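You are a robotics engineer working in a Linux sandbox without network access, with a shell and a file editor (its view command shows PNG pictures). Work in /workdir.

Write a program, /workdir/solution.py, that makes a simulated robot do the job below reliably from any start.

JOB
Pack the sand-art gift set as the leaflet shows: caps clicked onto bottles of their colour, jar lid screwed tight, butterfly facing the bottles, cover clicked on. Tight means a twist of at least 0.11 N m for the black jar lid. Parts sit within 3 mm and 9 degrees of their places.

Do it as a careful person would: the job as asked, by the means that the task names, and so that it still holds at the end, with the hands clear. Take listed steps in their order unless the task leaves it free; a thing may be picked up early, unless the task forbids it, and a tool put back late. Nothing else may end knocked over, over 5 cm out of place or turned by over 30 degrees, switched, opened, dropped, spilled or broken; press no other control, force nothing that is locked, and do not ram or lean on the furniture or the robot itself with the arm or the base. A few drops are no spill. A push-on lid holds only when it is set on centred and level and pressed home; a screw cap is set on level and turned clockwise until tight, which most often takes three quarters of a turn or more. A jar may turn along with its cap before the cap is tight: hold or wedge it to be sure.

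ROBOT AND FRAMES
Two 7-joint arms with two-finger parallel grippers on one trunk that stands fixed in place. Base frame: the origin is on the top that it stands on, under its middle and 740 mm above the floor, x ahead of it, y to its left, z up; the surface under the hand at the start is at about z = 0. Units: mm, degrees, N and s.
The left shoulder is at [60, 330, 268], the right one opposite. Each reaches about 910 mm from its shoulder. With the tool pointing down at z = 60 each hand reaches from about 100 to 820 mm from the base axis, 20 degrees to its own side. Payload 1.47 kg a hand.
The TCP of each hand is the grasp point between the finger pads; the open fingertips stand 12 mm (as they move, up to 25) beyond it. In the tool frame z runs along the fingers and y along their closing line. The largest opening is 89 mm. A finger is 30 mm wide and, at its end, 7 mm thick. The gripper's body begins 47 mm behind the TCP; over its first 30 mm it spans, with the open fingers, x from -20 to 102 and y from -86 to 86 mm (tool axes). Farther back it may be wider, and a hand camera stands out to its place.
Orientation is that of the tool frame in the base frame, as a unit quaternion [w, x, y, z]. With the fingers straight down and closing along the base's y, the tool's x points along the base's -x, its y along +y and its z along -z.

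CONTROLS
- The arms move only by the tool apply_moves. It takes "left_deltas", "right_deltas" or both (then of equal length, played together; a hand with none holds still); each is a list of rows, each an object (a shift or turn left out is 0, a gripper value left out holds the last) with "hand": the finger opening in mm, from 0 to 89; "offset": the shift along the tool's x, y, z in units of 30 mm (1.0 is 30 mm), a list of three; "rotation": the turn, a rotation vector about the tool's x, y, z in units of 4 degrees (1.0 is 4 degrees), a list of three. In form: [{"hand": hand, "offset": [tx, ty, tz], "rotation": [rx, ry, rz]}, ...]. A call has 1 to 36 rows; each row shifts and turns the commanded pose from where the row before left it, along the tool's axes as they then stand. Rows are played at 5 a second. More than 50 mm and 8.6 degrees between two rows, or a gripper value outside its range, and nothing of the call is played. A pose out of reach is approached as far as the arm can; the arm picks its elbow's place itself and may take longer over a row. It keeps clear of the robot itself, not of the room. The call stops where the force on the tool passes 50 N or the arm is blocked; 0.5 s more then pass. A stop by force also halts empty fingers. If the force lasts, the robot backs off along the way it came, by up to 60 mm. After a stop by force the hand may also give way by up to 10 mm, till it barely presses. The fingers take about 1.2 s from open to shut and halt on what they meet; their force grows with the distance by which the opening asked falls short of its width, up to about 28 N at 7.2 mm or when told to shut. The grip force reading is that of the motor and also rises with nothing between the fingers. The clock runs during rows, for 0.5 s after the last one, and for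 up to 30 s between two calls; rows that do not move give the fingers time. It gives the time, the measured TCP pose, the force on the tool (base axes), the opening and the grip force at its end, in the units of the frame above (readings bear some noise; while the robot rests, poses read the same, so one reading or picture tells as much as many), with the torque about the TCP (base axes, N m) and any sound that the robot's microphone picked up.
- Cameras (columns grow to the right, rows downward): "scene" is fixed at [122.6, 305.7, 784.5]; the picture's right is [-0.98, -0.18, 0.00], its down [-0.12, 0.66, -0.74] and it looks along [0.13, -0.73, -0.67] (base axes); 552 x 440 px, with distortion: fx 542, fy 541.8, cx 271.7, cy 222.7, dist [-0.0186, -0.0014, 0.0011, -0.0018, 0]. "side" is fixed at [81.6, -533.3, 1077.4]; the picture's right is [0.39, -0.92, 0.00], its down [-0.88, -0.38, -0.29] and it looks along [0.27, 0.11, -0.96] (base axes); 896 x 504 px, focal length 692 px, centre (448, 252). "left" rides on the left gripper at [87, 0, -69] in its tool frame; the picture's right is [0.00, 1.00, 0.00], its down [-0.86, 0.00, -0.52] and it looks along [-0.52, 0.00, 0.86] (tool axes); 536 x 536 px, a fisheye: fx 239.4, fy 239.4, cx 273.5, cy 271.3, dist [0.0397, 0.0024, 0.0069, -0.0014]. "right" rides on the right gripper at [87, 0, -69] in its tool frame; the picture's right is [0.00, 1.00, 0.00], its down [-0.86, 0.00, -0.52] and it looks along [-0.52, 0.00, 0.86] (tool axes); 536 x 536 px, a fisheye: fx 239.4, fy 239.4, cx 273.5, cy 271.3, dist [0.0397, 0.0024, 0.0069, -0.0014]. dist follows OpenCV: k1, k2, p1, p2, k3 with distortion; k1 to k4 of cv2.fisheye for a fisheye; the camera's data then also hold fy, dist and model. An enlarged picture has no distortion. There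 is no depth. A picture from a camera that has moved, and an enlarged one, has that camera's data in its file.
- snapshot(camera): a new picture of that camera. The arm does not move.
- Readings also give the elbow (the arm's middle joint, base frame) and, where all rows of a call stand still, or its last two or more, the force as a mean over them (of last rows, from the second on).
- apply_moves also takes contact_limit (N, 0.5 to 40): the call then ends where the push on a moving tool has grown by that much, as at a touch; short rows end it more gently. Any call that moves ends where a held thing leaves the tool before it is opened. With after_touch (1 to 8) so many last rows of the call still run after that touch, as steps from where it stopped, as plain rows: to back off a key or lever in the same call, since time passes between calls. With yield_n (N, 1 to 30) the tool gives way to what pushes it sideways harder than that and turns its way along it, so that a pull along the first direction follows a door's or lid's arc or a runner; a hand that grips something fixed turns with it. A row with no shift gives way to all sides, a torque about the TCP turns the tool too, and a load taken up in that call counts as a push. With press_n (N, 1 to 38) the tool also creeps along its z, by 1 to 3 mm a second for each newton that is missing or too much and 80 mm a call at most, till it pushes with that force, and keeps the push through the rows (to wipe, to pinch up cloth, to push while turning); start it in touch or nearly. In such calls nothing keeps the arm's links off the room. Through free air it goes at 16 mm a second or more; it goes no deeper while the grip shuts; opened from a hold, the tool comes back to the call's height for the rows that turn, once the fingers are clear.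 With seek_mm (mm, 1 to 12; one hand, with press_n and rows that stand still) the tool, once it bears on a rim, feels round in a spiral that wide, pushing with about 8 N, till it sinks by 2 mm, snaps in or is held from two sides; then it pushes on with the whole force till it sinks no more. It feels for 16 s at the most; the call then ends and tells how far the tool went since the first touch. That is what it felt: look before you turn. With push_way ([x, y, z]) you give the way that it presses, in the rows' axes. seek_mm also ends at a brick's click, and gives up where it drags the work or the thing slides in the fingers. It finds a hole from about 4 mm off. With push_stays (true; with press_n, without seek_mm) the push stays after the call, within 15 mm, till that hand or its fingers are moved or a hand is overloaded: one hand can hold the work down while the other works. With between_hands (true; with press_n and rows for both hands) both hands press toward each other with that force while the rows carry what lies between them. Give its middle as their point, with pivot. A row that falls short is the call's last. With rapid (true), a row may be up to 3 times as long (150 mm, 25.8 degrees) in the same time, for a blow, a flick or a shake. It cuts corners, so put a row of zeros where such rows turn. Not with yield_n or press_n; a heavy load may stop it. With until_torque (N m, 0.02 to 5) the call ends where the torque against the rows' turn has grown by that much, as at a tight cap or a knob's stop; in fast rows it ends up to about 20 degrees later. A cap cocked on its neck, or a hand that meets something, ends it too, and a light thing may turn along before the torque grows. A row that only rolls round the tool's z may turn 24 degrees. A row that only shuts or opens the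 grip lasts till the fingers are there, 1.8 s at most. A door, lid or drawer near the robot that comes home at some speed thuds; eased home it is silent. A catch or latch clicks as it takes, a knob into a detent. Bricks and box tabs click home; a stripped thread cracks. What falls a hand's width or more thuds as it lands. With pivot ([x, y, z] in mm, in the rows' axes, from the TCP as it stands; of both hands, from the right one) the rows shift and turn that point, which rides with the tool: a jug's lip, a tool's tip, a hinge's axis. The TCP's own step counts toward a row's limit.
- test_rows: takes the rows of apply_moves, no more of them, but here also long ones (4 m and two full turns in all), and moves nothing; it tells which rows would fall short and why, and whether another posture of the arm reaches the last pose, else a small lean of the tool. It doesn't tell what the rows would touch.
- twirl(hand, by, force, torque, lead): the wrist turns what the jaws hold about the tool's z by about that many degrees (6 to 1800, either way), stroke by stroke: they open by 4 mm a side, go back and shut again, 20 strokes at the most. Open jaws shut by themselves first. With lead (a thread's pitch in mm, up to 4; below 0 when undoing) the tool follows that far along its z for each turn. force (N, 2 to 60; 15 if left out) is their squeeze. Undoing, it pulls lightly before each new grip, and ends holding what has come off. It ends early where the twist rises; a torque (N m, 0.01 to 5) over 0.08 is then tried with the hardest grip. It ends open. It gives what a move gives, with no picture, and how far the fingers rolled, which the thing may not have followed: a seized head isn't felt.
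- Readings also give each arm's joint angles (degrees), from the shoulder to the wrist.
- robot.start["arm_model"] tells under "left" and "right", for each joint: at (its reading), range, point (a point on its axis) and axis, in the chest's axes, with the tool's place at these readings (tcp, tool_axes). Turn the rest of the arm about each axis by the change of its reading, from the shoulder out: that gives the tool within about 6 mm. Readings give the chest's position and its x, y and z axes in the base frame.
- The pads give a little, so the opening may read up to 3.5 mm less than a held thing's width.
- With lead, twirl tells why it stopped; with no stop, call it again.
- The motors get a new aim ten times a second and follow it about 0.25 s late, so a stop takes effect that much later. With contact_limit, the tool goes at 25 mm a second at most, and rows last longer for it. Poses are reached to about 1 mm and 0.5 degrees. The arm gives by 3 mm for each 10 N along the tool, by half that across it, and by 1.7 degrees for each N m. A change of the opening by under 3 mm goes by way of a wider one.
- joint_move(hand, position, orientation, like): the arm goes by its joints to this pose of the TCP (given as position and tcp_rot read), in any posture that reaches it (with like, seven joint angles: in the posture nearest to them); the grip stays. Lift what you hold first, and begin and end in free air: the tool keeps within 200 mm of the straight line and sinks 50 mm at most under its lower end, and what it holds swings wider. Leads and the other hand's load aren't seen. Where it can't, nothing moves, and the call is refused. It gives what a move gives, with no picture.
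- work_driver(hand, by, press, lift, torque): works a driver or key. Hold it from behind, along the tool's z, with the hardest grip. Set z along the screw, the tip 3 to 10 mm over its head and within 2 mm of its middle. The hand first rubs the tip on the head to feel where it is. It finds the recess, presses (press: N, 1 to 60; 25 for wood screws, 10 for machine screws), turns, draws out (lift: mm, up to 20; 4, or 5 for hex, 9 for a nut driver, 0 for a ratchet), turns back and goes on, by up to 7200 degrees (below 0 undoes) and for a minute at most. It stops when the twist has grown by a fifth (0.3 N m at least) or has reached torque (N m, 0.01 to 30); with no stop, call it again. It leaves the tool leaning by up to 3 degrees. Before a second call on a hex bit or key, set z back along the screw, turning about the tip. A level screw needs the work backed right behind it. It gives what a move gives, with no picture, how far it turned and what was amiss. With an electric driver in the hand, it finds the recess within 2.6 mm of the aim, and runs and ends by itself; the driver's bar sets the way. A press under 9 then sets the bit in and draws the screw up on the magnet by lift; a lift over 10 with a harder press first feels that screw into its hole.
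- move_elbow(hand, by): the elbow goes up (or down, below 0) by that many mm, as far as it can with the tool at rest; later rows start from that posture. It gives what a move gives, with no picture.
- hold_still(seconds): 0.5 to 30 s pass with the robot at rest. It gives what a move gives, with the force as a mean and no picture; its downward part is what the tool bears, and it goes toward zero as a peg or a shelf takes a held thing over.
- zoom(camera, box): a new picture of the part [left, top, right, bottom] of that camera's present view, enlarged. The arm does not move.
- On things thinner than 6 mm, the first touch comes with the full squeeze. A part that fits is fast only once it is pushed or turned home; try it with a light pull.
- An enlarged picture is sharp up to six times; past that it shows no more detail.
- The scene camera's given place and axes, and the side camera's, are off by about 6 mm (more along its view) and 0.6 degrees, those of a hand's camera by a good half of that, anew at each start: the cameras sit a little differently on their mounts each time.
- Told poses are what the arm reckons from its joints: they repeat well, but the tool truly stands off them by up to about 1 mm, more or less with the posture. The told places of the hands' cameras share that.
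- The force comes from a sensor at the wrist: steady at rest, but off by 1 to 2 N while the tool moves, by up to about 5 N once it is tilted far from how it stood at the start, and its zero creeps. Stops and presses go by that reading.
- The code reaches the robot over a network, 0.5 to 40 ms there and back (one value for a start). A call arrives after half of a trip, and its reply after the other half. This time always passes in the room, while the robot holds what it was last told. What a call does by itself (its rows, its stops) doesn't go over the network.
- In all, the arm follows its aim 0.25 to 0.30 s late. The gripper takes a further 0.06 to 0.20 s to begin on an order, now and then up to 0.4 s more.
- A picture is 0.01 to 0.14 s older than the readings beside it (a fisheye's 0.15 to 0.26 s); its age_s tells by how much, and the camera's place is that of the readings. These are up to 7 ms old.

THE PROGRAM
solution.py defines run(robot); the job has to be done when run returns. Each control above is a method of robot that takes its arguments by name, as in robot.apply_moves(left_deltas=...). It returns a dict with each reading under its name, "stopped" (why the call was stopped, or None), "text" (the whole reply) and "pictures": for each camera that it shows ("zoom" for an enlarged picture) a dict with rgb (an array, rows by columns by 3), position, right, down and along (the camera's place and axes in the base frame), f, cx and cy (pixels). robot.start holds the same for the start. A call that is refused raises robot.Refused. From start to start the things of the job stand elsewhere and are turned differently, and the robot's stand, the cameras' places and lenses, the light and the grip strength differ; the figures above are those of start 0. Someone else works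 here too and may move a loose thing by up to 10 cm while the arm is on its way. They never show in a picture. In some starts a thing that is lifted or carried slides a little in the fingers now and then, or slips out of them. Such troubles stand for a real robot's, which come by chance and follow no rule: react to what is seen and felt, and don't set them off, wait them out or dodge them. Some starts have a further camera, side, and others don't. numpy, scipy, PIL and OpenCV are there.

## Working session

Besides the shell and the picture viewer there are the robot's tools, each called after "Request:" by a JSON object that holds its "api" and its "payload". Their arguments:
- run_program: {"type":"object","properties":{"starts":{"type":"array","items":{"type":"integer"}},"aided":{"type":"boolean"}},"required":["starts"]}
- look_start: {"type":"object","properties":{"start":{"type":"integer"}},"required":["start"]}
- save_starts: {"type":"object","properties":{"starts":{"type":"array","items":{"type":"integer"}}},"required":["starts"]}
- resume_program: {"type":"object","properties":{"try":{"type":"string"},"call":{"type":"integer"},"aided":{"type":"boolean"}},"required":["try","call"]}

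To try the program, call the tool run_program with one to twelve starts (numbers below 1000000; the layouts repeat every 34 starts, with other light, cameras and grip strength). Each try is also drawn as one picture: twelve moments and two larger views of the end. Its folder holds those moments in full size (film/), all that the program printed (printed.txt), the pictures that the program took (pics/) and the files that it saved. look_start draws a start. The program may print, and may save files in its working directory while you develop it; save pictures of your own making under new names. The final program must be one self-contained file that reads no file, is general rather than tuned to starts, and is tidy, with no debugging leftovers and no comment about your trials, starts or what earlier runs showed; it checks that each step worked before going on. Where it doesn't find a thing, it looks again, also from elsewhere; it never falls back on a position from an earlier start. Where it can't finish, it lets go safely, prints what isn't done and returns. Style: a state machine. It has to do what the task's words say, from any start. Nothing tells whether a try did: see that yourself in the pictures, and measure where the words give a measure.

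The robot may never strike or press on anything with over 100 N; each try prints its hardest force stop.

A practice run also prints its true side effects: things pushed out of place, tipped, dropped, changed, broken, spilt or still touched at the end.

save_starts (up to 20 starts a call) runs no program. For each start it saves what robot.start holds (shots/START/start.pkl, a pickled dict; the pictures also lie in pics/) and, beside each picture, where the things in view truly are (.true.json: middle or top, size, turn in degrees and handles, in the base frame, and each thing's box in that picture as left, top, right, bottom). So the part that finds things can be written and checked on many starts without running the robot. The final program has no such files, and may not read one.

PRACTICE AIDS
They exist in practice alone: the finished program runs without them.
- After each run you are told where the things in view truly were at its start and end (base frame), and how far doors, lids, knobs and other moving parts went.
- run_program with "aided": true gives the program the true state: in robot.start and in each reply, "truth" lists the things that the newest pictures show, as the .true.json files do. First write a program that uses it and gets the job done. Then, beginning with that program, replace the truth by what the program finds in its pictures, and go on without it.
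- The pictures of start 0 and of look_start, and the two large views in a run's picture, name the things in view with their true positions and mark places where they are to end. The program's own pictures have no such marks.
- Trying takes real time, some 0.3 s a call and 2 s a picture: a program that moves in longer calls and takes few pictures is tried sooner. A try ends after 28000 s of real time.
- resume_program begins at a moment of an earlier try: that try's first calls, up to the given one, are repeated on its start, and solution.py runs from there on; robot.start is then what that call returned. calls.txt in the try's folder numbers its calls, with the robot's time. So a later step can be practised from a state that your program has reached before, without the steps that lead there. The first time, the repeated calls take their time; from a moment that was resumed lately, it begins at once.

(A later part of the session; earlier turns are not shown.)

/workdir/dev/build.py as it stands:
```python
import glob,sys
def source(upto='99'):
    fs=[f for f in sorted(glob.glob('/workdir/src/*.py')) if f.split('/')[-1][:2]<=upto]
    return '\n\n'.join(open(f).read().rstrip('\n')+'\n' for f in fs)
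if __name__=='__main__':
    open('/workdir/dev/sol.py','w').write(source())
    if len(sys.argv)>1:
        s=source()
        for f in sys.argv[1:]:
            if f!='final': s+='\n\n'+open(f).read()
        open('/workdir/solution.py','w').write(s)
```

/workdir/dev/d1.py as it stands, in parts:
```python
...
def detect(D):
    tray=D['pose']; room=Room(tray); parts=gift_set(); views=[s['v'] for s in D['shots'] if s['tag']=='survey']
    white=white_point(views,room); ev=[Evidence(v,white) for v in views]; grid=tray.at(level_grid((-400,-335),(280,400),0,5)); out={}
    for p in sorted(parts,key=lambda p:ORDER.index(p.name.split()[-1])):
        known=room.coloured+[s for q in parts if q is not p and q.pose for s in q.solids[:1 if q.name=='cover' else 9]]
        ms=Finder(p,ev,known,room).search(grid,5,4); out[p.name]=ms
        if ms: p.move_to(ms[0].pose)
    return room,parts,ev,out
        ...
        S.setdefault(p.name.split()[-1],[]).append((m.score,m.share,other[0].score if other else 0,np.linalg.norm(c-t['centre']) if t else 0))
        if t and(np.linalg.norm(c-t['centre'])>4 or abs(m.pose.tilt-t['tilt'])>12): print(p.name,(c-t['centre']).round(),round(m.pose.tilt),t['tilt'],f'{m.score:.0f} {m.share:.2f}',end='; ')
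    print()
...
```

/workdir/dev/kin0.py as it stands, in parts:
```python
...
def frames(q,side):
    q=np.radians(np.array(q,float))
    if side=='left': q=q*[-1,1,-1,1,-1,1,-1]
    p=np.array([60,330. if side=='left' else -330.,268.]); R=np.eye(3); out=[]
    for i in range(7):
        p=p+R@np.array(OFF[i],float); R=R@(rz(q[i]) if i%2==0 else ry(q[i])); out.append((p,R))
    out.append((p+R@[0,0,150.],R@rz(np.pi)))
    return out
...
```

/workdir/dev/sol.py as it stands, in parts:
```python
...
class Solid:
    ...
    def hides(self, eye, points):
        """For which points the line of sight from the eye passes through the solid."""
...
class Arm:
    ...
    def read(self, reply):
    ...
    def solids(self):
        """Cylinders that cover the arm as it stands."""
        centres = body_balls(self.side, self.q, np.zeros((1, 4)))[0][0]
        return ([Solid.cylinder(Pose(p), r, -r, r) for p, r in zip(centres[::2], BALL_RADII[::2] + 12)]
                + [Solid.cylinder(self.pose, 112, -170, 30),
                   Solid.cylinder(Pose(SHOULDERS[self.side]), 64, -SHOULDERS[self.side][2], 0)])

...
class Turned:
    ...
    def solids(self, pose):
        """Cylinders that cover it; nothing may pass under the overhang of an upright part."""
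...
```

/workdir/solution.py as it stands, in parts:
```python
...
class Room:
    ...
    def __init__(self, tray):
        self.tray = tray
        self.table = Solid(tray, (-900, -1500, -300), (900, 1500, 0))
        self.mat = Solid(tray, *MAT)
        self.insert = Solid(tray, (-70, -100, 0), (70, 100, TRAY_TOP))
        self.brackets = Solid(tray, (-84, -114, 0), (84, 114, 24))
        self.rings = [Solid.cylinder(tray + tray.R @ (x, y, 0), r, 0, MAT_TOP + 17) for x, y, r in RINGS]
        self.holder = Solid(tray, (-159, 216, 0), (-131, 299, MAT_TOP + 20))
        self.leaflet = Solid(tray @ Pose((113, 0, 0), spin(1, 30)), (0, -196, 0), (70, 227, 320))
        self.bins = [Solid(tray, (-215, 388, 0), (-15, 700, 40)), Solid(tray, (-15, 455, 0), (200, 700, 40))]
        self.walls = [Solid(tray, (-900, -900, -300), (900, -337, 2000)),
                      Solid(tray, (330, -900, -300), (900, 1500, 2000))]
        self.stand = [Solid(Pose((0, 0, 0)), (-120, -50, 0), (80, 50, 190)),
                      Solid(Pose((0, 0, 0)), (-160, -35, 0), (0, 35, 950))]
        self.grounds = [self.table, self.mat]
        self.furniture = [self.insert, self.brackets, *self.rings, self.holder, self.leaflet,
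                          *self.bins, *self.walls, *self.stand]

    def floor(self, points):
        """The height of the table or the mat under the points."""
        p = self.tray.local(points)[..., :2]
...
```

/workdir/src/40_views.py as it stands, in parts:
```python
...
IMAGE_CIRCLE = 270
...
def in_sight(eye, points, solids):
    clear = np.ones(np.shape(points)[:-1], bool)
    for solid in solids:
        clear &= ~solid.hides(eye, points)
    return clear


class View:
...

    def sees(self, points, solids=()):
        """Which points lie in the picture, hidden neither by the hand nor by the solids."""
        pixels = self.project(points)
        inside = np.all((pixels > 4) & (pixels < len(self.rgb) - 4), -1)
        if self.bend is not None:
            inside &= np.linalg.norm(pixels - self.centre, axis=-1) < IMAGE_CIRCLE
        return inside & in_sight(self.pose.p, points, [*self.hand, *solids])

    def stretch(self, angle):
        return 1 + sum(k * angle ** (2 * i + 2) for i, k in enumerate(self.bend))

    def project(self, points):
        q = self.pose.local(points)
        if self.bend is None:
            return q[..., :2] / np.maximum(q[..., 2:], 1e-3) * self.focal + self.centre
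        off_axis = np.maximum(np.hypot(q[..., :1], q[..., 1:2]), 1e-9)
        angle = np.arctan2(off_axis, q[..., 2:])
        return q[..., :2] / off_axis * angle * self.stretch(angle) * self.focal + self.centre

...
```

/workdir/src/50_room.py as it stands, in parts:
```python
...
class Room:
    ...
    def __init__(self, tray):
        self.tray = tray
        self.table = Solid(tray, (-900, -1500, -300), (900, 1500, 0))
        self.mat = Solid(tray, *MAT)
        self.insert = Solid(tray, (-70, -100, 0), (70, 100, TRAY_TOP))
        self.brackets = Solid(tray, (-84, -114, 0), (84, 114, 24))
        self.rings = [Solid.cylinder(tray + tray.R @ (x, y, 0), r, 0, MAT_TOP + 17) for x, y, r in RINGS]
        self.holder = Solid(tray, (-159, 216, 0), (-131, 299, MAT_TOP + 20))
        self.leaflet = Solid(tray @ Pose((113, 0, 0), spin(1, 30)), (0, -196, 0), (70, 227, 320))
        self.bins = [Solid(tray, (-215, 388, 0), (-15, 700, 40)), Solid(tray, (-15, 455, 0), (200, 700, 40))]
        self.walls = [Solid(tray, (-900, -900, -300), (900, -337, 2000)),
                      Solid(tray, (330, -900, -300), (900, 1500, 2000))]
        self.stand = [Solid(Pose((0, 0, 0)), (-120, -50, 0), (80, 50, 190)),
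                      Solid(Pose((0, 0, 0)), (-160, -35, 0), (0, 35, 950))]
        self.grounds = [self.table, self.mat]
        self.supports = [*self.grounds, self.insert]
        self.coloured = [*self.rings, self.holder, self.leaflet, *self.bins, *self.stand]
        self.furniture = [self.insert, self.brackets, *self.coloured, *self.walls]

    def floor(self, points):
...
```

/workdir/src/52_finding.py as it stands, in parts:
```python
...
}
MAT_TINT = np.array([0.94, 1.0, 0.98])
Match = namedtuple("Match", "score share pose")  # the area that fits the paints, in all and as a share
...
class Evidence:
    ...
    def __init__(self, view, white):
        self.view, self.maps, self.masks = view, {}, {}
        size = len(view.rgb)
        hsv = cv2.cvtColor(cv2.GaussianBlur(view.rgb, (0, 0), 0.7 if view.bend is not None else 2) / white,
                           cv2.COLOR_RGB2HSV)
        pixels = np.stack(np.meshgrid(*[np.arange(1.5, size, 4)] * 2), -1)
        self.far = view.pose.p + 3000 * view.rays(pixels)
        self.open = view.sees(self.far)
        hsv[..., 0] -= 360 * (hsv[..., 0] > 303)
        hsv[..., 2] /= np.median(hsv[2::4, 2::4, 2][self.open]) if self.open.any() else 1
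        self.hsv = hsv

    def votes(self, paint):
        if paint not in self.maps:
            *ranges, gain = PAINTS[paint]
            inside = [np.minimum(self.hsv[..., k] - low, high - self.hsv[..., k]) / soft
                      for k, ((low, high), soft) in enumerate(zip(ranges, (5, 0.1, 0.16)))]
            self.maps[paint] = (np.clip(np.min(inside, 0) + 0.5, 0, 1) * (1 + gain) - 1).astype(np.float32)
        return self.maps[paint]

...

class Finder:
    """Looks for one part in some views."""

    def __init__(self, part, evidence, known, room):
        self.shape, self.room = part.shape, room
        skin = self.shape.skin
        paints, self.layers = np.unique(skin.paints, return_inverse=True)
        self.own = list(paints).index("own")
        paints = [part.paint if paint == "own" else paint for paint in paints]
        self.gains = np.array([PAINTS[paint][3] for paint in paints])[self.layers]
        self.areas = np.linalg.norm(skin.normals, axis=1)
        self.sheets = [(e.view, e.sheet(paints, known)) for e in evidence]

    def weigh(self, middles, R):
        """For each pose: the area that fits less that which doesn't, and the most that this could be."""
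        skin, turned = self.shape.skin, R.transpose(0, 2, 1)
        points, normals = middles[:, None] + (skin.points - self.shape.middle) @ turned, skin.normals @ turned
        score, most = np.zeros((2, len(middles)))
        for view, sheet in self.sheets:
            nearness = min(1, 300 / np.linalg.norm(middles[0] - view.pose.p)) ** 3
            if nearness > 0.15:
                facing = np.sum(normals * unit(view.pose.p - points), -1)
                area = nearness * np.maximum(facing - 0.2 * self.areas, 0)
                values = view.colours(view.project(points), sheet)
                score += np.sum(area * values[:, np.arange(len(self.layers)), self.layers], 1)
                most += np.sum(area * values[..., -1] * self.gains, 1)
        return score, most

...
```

View /workdir/view/a.png

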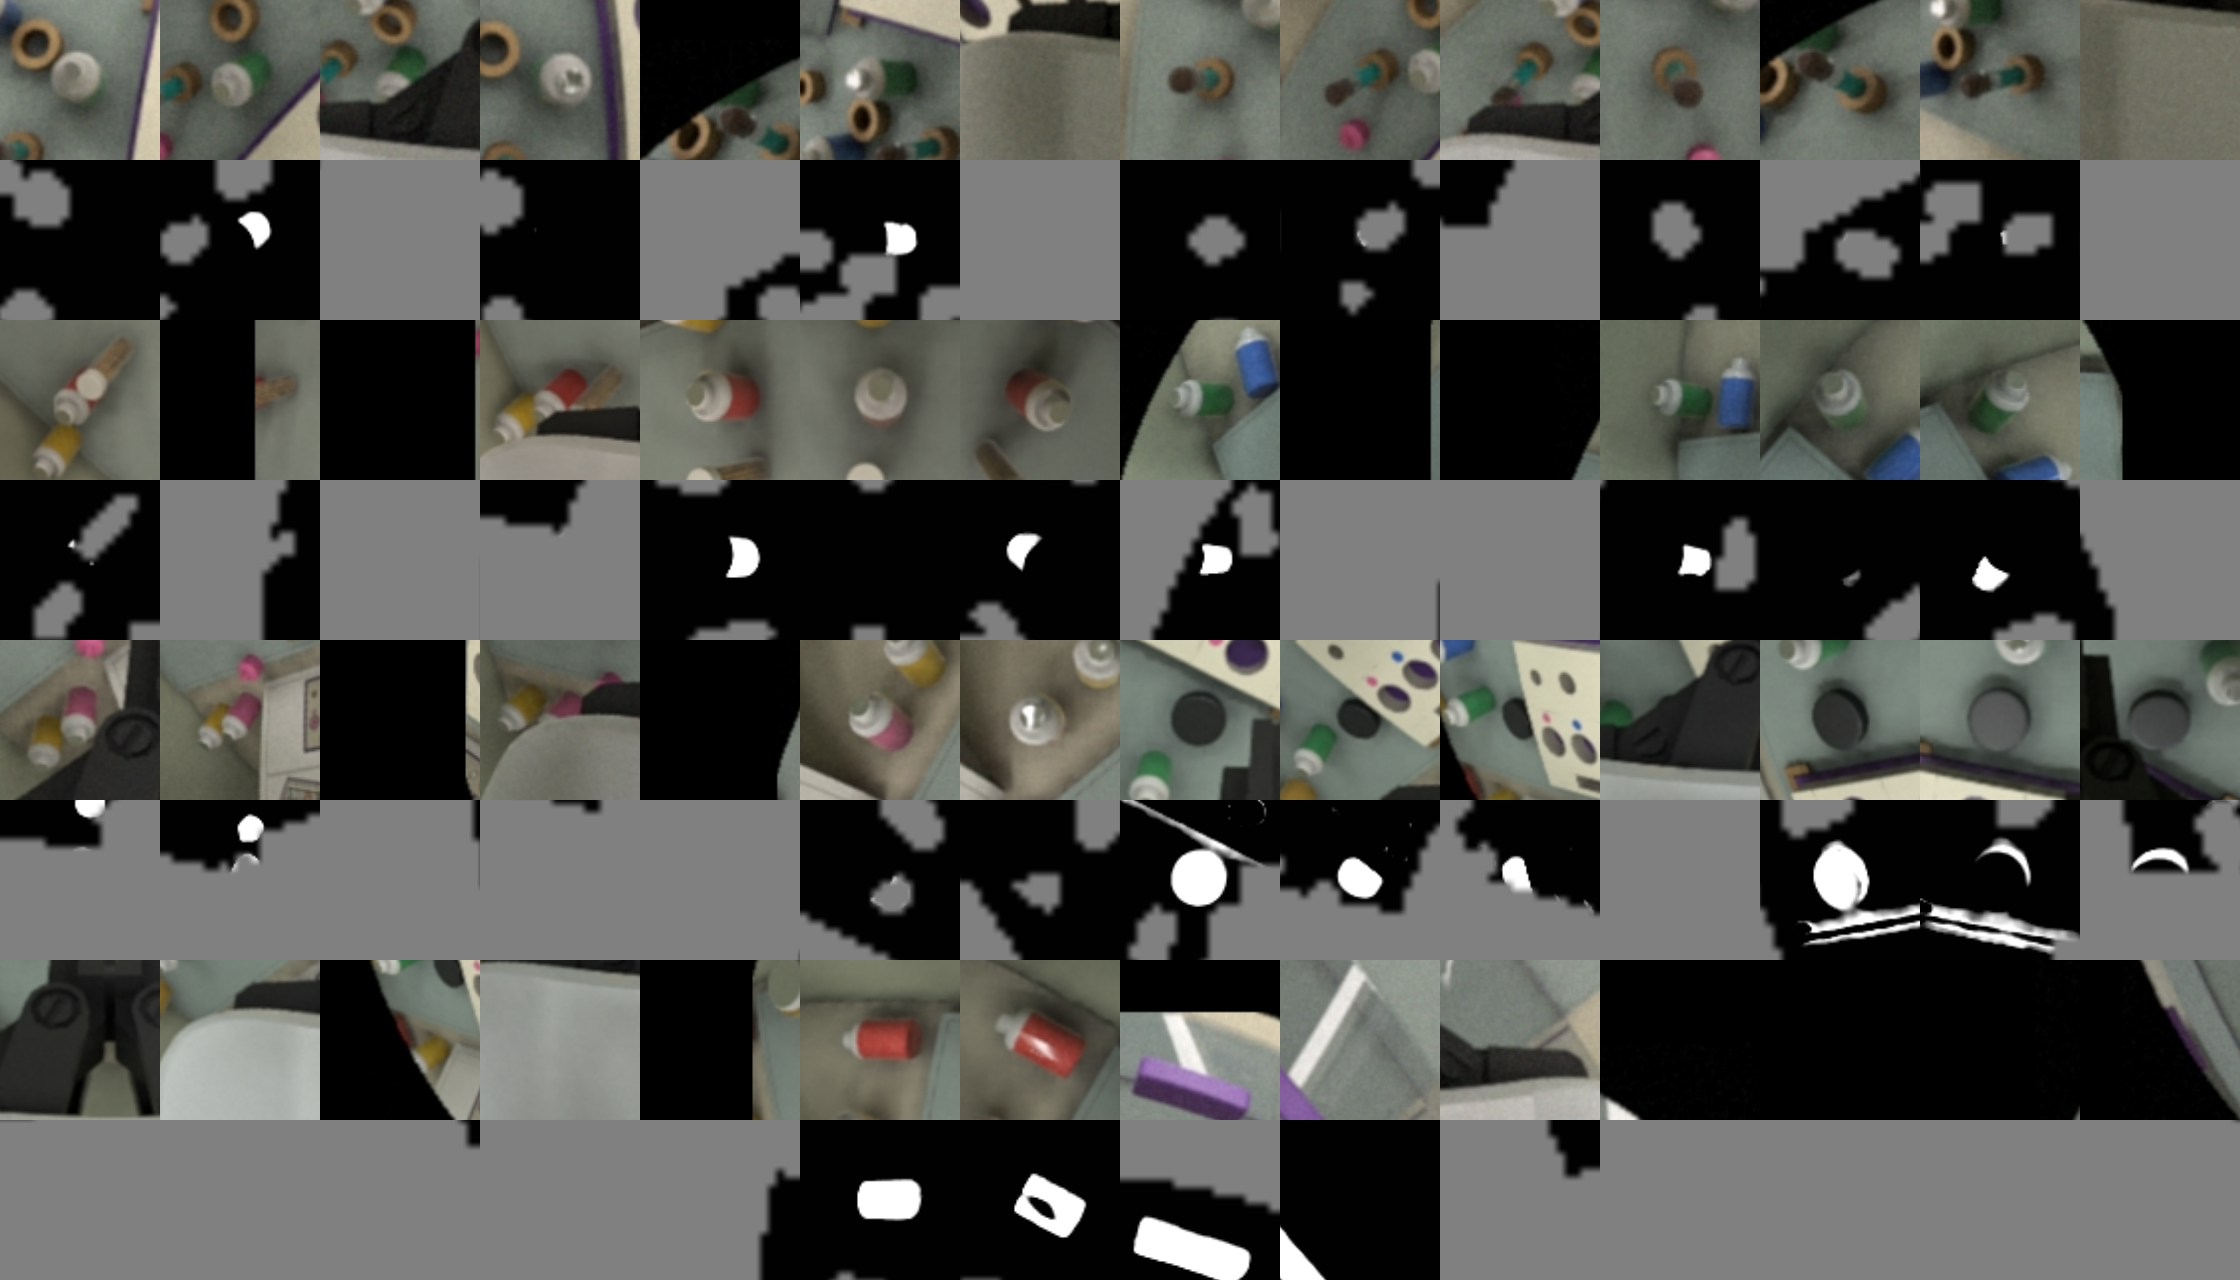

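```bash
cd /workdir && python3 - <<'E'
p='/workdir/src/52_finding.py'; s=open(p).read()
a=s.index('ANY = '); b=s.index('MAT_TINT')
s=s[:a]+'''Paint = namedtuple("Paint", "hue saturation brightness weight")  # four numbers each: no, yes, yes, no
ANY, LIT = (-999, -998, 998, 999), (0.05, 0.25, 98, 99)
PAINTS = {
    "red": Paint((-14, -7, 10, 17), (0.15, 0.45, 2, 3), LIT, 1),
    "orange": Paint((10, 16, 28, 34), (0.55, 0.75, 2, 3), LIT, 1),
    "sticks": Paint((16, 26, 41, 50), (0.12, 0.28, 0.5, 0.65), (0.1, 0.3, 0.8, 1.2), 1),
    "gold": Paint((30, 38, 49, 56), (0.17, 0.45, 2, 3), LIT, 1),
    "yellow": Paint((35, 41, 51, 56), (0.25, 0.58, 2, 3), LIT, 1),
    "lime": Paint((50, 55, 65, 72), (0.2, 0.38, 2, 3), LIT, 1),
    "green": Paint((95, 118, 150, 165), (0.12, 0.36, 2, 3), LIT, 1),
    "teal": Paint((155, 167, 187, 198), (0.18, 0.45, 2, 3), LIT, 1),
    "blue": Paint((198, 210, 232, 245), (0.14, 0.42, 2, 3), LIT, 1),
    "purple": Paint((248, 260, 290, 300), (0.14, 0.32, 2, 3), LIT, 1),
    "pink": Paint((-56, -42, -14, -6), (0.1, 0.32, 2, 3), LIT, 1),
    "black": Paint(ANY, (-2, -1, 0.15, 0.4), (-2, -1, 0.42, 0.95), 1),
    "bristles": Paint((-15, 5, 35, 55), (0.05, 0.2, 0.45, 0.6), (-2, -1, 0.6, 0.95), 0.5),
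    "white": Paint(ANY, (-2, -1, 0.05, 0.22), (0.35, 1.15, 98, 99), 0.3),
    "foil": Paint(ANY, (-2, -1, 0.2, 0.4), ANY, 0),
}
'''+s[b:]
a=s.index('    def votes'); b=s.index('class Finder')
s=s[:a]+'''    def votes(self, name):
        if name not in self.maps:
            paint = PAINTS[name]
            votes = np.min([np.interp(self.hsv[..., k], paint[k], (-1, 1, 1, -1)) for k in range(3)], 0)
            self.maps[name] = np.minimum(votes, votes * paint.weight).astype(np.float32)
        return self.maps[name]

    def free_of(self, solids):
        """Where none of the solids shows."""
        for solid in solids:
            if solid not in self.masks:
                self.masks[solid] = ~solid.hides(self.view.pose.p, self.far)
        free = np.all([self.inside] + [self.masks[solid] for solid in solids], 0)
        return cv2.resize(free.astype(np.float32), self.hsv.shape[:2])

    def sheet(self, paints, known):
        """A layer of votes for each paint, and a last one for where no known thing shows.

        A known thing, given as (paint, solid), may hide a part, and may pass for one of a like paint.
        """
        known = [*known, *(("black", solid) for solid in self.view.hand)]
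        free = self.free_of([solid for _, solid in known])
        layers = [self.votes(paint) * np.where(self.votes(paint) < 0, free, self.free_of(
            [solid for other, solid in known if looks_like(paint, other)])) for paint in paints]
        return np.dstack(layers + [free])


def looks_like(paint, other):
    """Whether a thing in the other paint, or in many (None), can be taken for this paint."""
    if other is None or PAINTS[paint].hue == ANY:
        return True
    a, b = PAINTS[paint].hue, PAINTS[other].hue
    return b != ANY and a[1] < b[3] and b[0] < a[2]


'''+s[b:]
s=s.replace('''        self.open = view.sees(self.far)
''','''        self.inside = view.frames(pixels)
        self.open = view.sees(self.far)
''').replace('PAINTS[paint][3] for','PAINTS[paint].weight for')
s=s.replace('''        self.open = view.sees(self.far)
        hsv[..., 0] -= 360 * (hsv[..., 0] > 303)
        hsv[..., 2] /= np.median(hsv[2::4, 2::4, 2][self.open]) if self.open.any() else 1
''','''        hsv[..., 0] -= 360 * (hsv[..., 0] > 303)
        hsv[..., 2] /= np.median(hsv[2::4, 2::4, 2][view.sees(self.far) | (pixels[..., 1] < 4)])
''')
s=s.replace('''                most += np.sum(area * values[..., -1] * self.gains, 1)''','''                most += np.sum(area * np.maximum(values[..., -1] * self.gains, votes), 1)''')
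s=s.replace('''                score += np.sum(area * values[:, np.arange(len(self.layers)), self.layers], 1)''','''                votes = values[:, np.arange(len(self.layers)), self.layers]
                score += np.sum(area * votes, 1)''')
open(p,'w').write(s)
p='/workdir/src/40_views.py'; s=open(p).read()
a=s.index('    def sees'); b=s.index('    def stretch')
s=s[:a]+'''    def frames(self, pixels):
        inside = np.all((pixels > 4) & (pixels < len(self.rgb) - 4), -1)
        return inside if self.bend is None else inside & (np.linalg.norm(pixels - self.centre, axis=-1) < IMAGE_CIRCLE)

    def sees(self, points, solids=()):
        """Which points lie in the picture, hidden neither by the hand nor by the solids."""
        return self.frames(self.project(points)) & in_sight(self.pose.p, points, [*self.hand, *solids])

'''+s[b:]
open(p,'w').write(s)
p='/workdir/src/50_room.py'; s=open(p).read()
s=s.replace('''        self.coloured = [*self.rings, self.holder, self.leaflet, *self.bins, *self.stand]
        self.furniture = [self.insert, self.brackets, *self.coloured, *self.walls]
''','''        self.furniture = [self.insert, self.brackets, *self.rings, self.holder, self.leaflet,
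                          *self.bins, *self.walls, *self.stand]
        self.painted = ([("sticks", solid) for solid in (*self.rings, self.holder)]
                        + [(None, solid) for solid in (self.leaflet, *self.bins, *self.stand)])
''')
open(p,'w').write(s)
for f in('d1','d2'):
    p=f'/workdir/dev/{f}.py'; s=open(p).read()
    s=s.replace("room.coloured+[s for q in","room.painted+[(q.paint,s) for q in"); open(p,'w').write(s)
E
cd dev; sed -i "s/if t and(np.linalg.norm(c-t\['centre'\])>4 or abs(m.pose.tilt-t\['tilt'\])>12)/if m.share<.2 or t and(np.linalg.norm(c-t['centre'])>4 or abs(m.pose.tilt-t['tilt'])%180>25 and p.name!='lid')/; s/print(p.name,(c-t\['centre'\]).round(),round(m.pose.tilt),t\['tilt'\],/print(p.name,t and (c-t['centre']).round(),round(m.pose.tilt),t and t['tilt'],/" d1.py; python3 build.py && python3 d1.py
```

```text
8_start0 8.2: yellow bottle [-114.  -16.    6.] 65 90 399 0.35; pink bottle [ 94. 198. -11.] 52 0 557 0.26; yellow cap [-88. 144.  -2.] 108 0 -86 -0.11; jar [ 197. -105.  -14.] 92 0 1302 0.71; 
_start10 8.3: red bottle [-16.   1.   1.] 98 90 796 0.66; yellow bottle [-261.  142.    2.] 50 0 390 0.18; yellow cap [-1. -1. -0.] 0 0 11 0.18; card [ -1. -16.  -0.] 0 0 1957 0.64; 
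_start11 8.1: red bottle [ 87. 108. -15.] 65 0 451 0.41; yellow bottle [-193.  309.  -32.] 66 0 534 0.43; green bottle [ 61. -72. -15.] 53 0 599 0.43; yellow cap [ 206. -305.    7.] 34 0 297 0.36; green cap [ 15. 368.  -8.] 54 0 17 0.34; blue cap [3. 3. 5.] 29 90 542 0.84; lid [-0. -2. -7.] 10 31 2068 0.87; 
_start12 7.3: green cap [ 6. -0.  5.] 28 90 615 0.68; jar [0. 0. 0.] 0 0 184 0.19; lid [-0.  1.  5.] 14 0 1965 0.95; tube [-0.  0.  0.] 0 0 166 0.20; card [ -0. -21.  -0.] 0 0 1573 0.53; 
_start13 7.4: card [ -0. -21.  -1.] 0 0 1579 0.50; 
_start14 7.1: green bottle [130. 339.  -1.] 89 0 347 0.20; green cap [-121. -338.  -13.] 83 0 110 0.22; tube [-1.  5.  0.] 0 0 52 0.11; 
_start17 7.2: 
_start27 6.9: lid [ 1. -1.  4.] 13 0 2707 0.94; card [ -1. -18.  -0.] 0 0 1764 0.59; 
_start28 7.0: yellow bottle [153. -54.  25.] 0 90 536 0.48; green bottle [-54. 161. -16.] 66 0 797 0.38; blue bottle [-303.  254.  -22.] 67 0 376 0.35; yellow cap [ 3. -2.  4.] 12 90 735 0.84; green cap [  41. -150.   -4.] 124 0 226 0.27; blue cap [ 317. -237.   13.] 114 127 1 0.00; jar [-149.   57.  -14.] 90 0 2008 0.66; card [ -1. -24.  -0.] 0 0 1660 0.56; 
8_start3 7.3: yellow bottle [-272.   34.   -3.] 63 0 473 0.29; blue bottle [ 168. -146.  -16.] 58 0 628 0.32; pink bottle [-62.  63.  -4.] 70 0 707 0.62; yellow cap [282. -23. -14.] 95 0 30 0.06; blue cap [-157.  166.  -17.] 121 0 209 0.27; pink cap [ 43. -62. -14.] 104 0 28 0.05; lid [ 1. -2. -5.] 18 27 1933 0.73; 
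8_start7 7.6: lid [  0.  -0. -10.] 180 33 1770 0.79; card [-1. 11. -0.] 0 0 1964 0.82; 
8_start9 7.6: lid [ 2. -1.  5.] 14 0 2628 0.94; tube [ 6. -1. -1.] 89 90 552 0.37; card [ -2. -18.  -0.] 0 0 1775 0.58; 
bottle [[222.21, 660.46, 1819.37], [0.18, 0.7, 0.93], [-125.11, 336.75, 599.07], [0.25, 1.14, 396.26]]
cap [[-85.96, 693.83, 1175.6], [-0.11, 0.87, 0.95], [-2.51, 0.0, 60.19], [0.39, 1.5, 396.02]]
jar [[184.4, 621.51, 2007.55], [0.19, 0.39, 0.85], [-232.1, 10.96, 713.68], [0.31, 0.94, 223.22]]
lid [[1256.52, 2003.94, 2869.21], [0.5, 0.94, 0.98], [0.0, 0.0, 976.34], [0.93, 3.7, 9.92]]
funnel [[981.86, 2138.59, 2419.93], [0.58, 0.66, 0.85], [0.0, 0.0, 0.0], [0.23, 0.94, 1.9]]
tube [[52.0, 289.49, 551.66], [0.11, 0.39, 0.61], [-92.24, -13.07, 82.71], [0.44, 1.58, 6.61]]
brush [[214.23, 240.91, 295.06], [0.52, 0.63, 0.73], [-321.3, 0.0, 0.0], [0.38, 1.01, 2.15]]
card [[1573.1, 1960.48, 2981.38], [0.5, 0.73, 0.98], [-765.6, -84.11, 821.27], [0.34, 13.76, 23.76]]
cover [[950.48, 1617.34, 2423.59], [0.89, 0.94, 0.98], [-1404.58, -786.16, -347.29], [0.0, 0.0, 0.0]]
```

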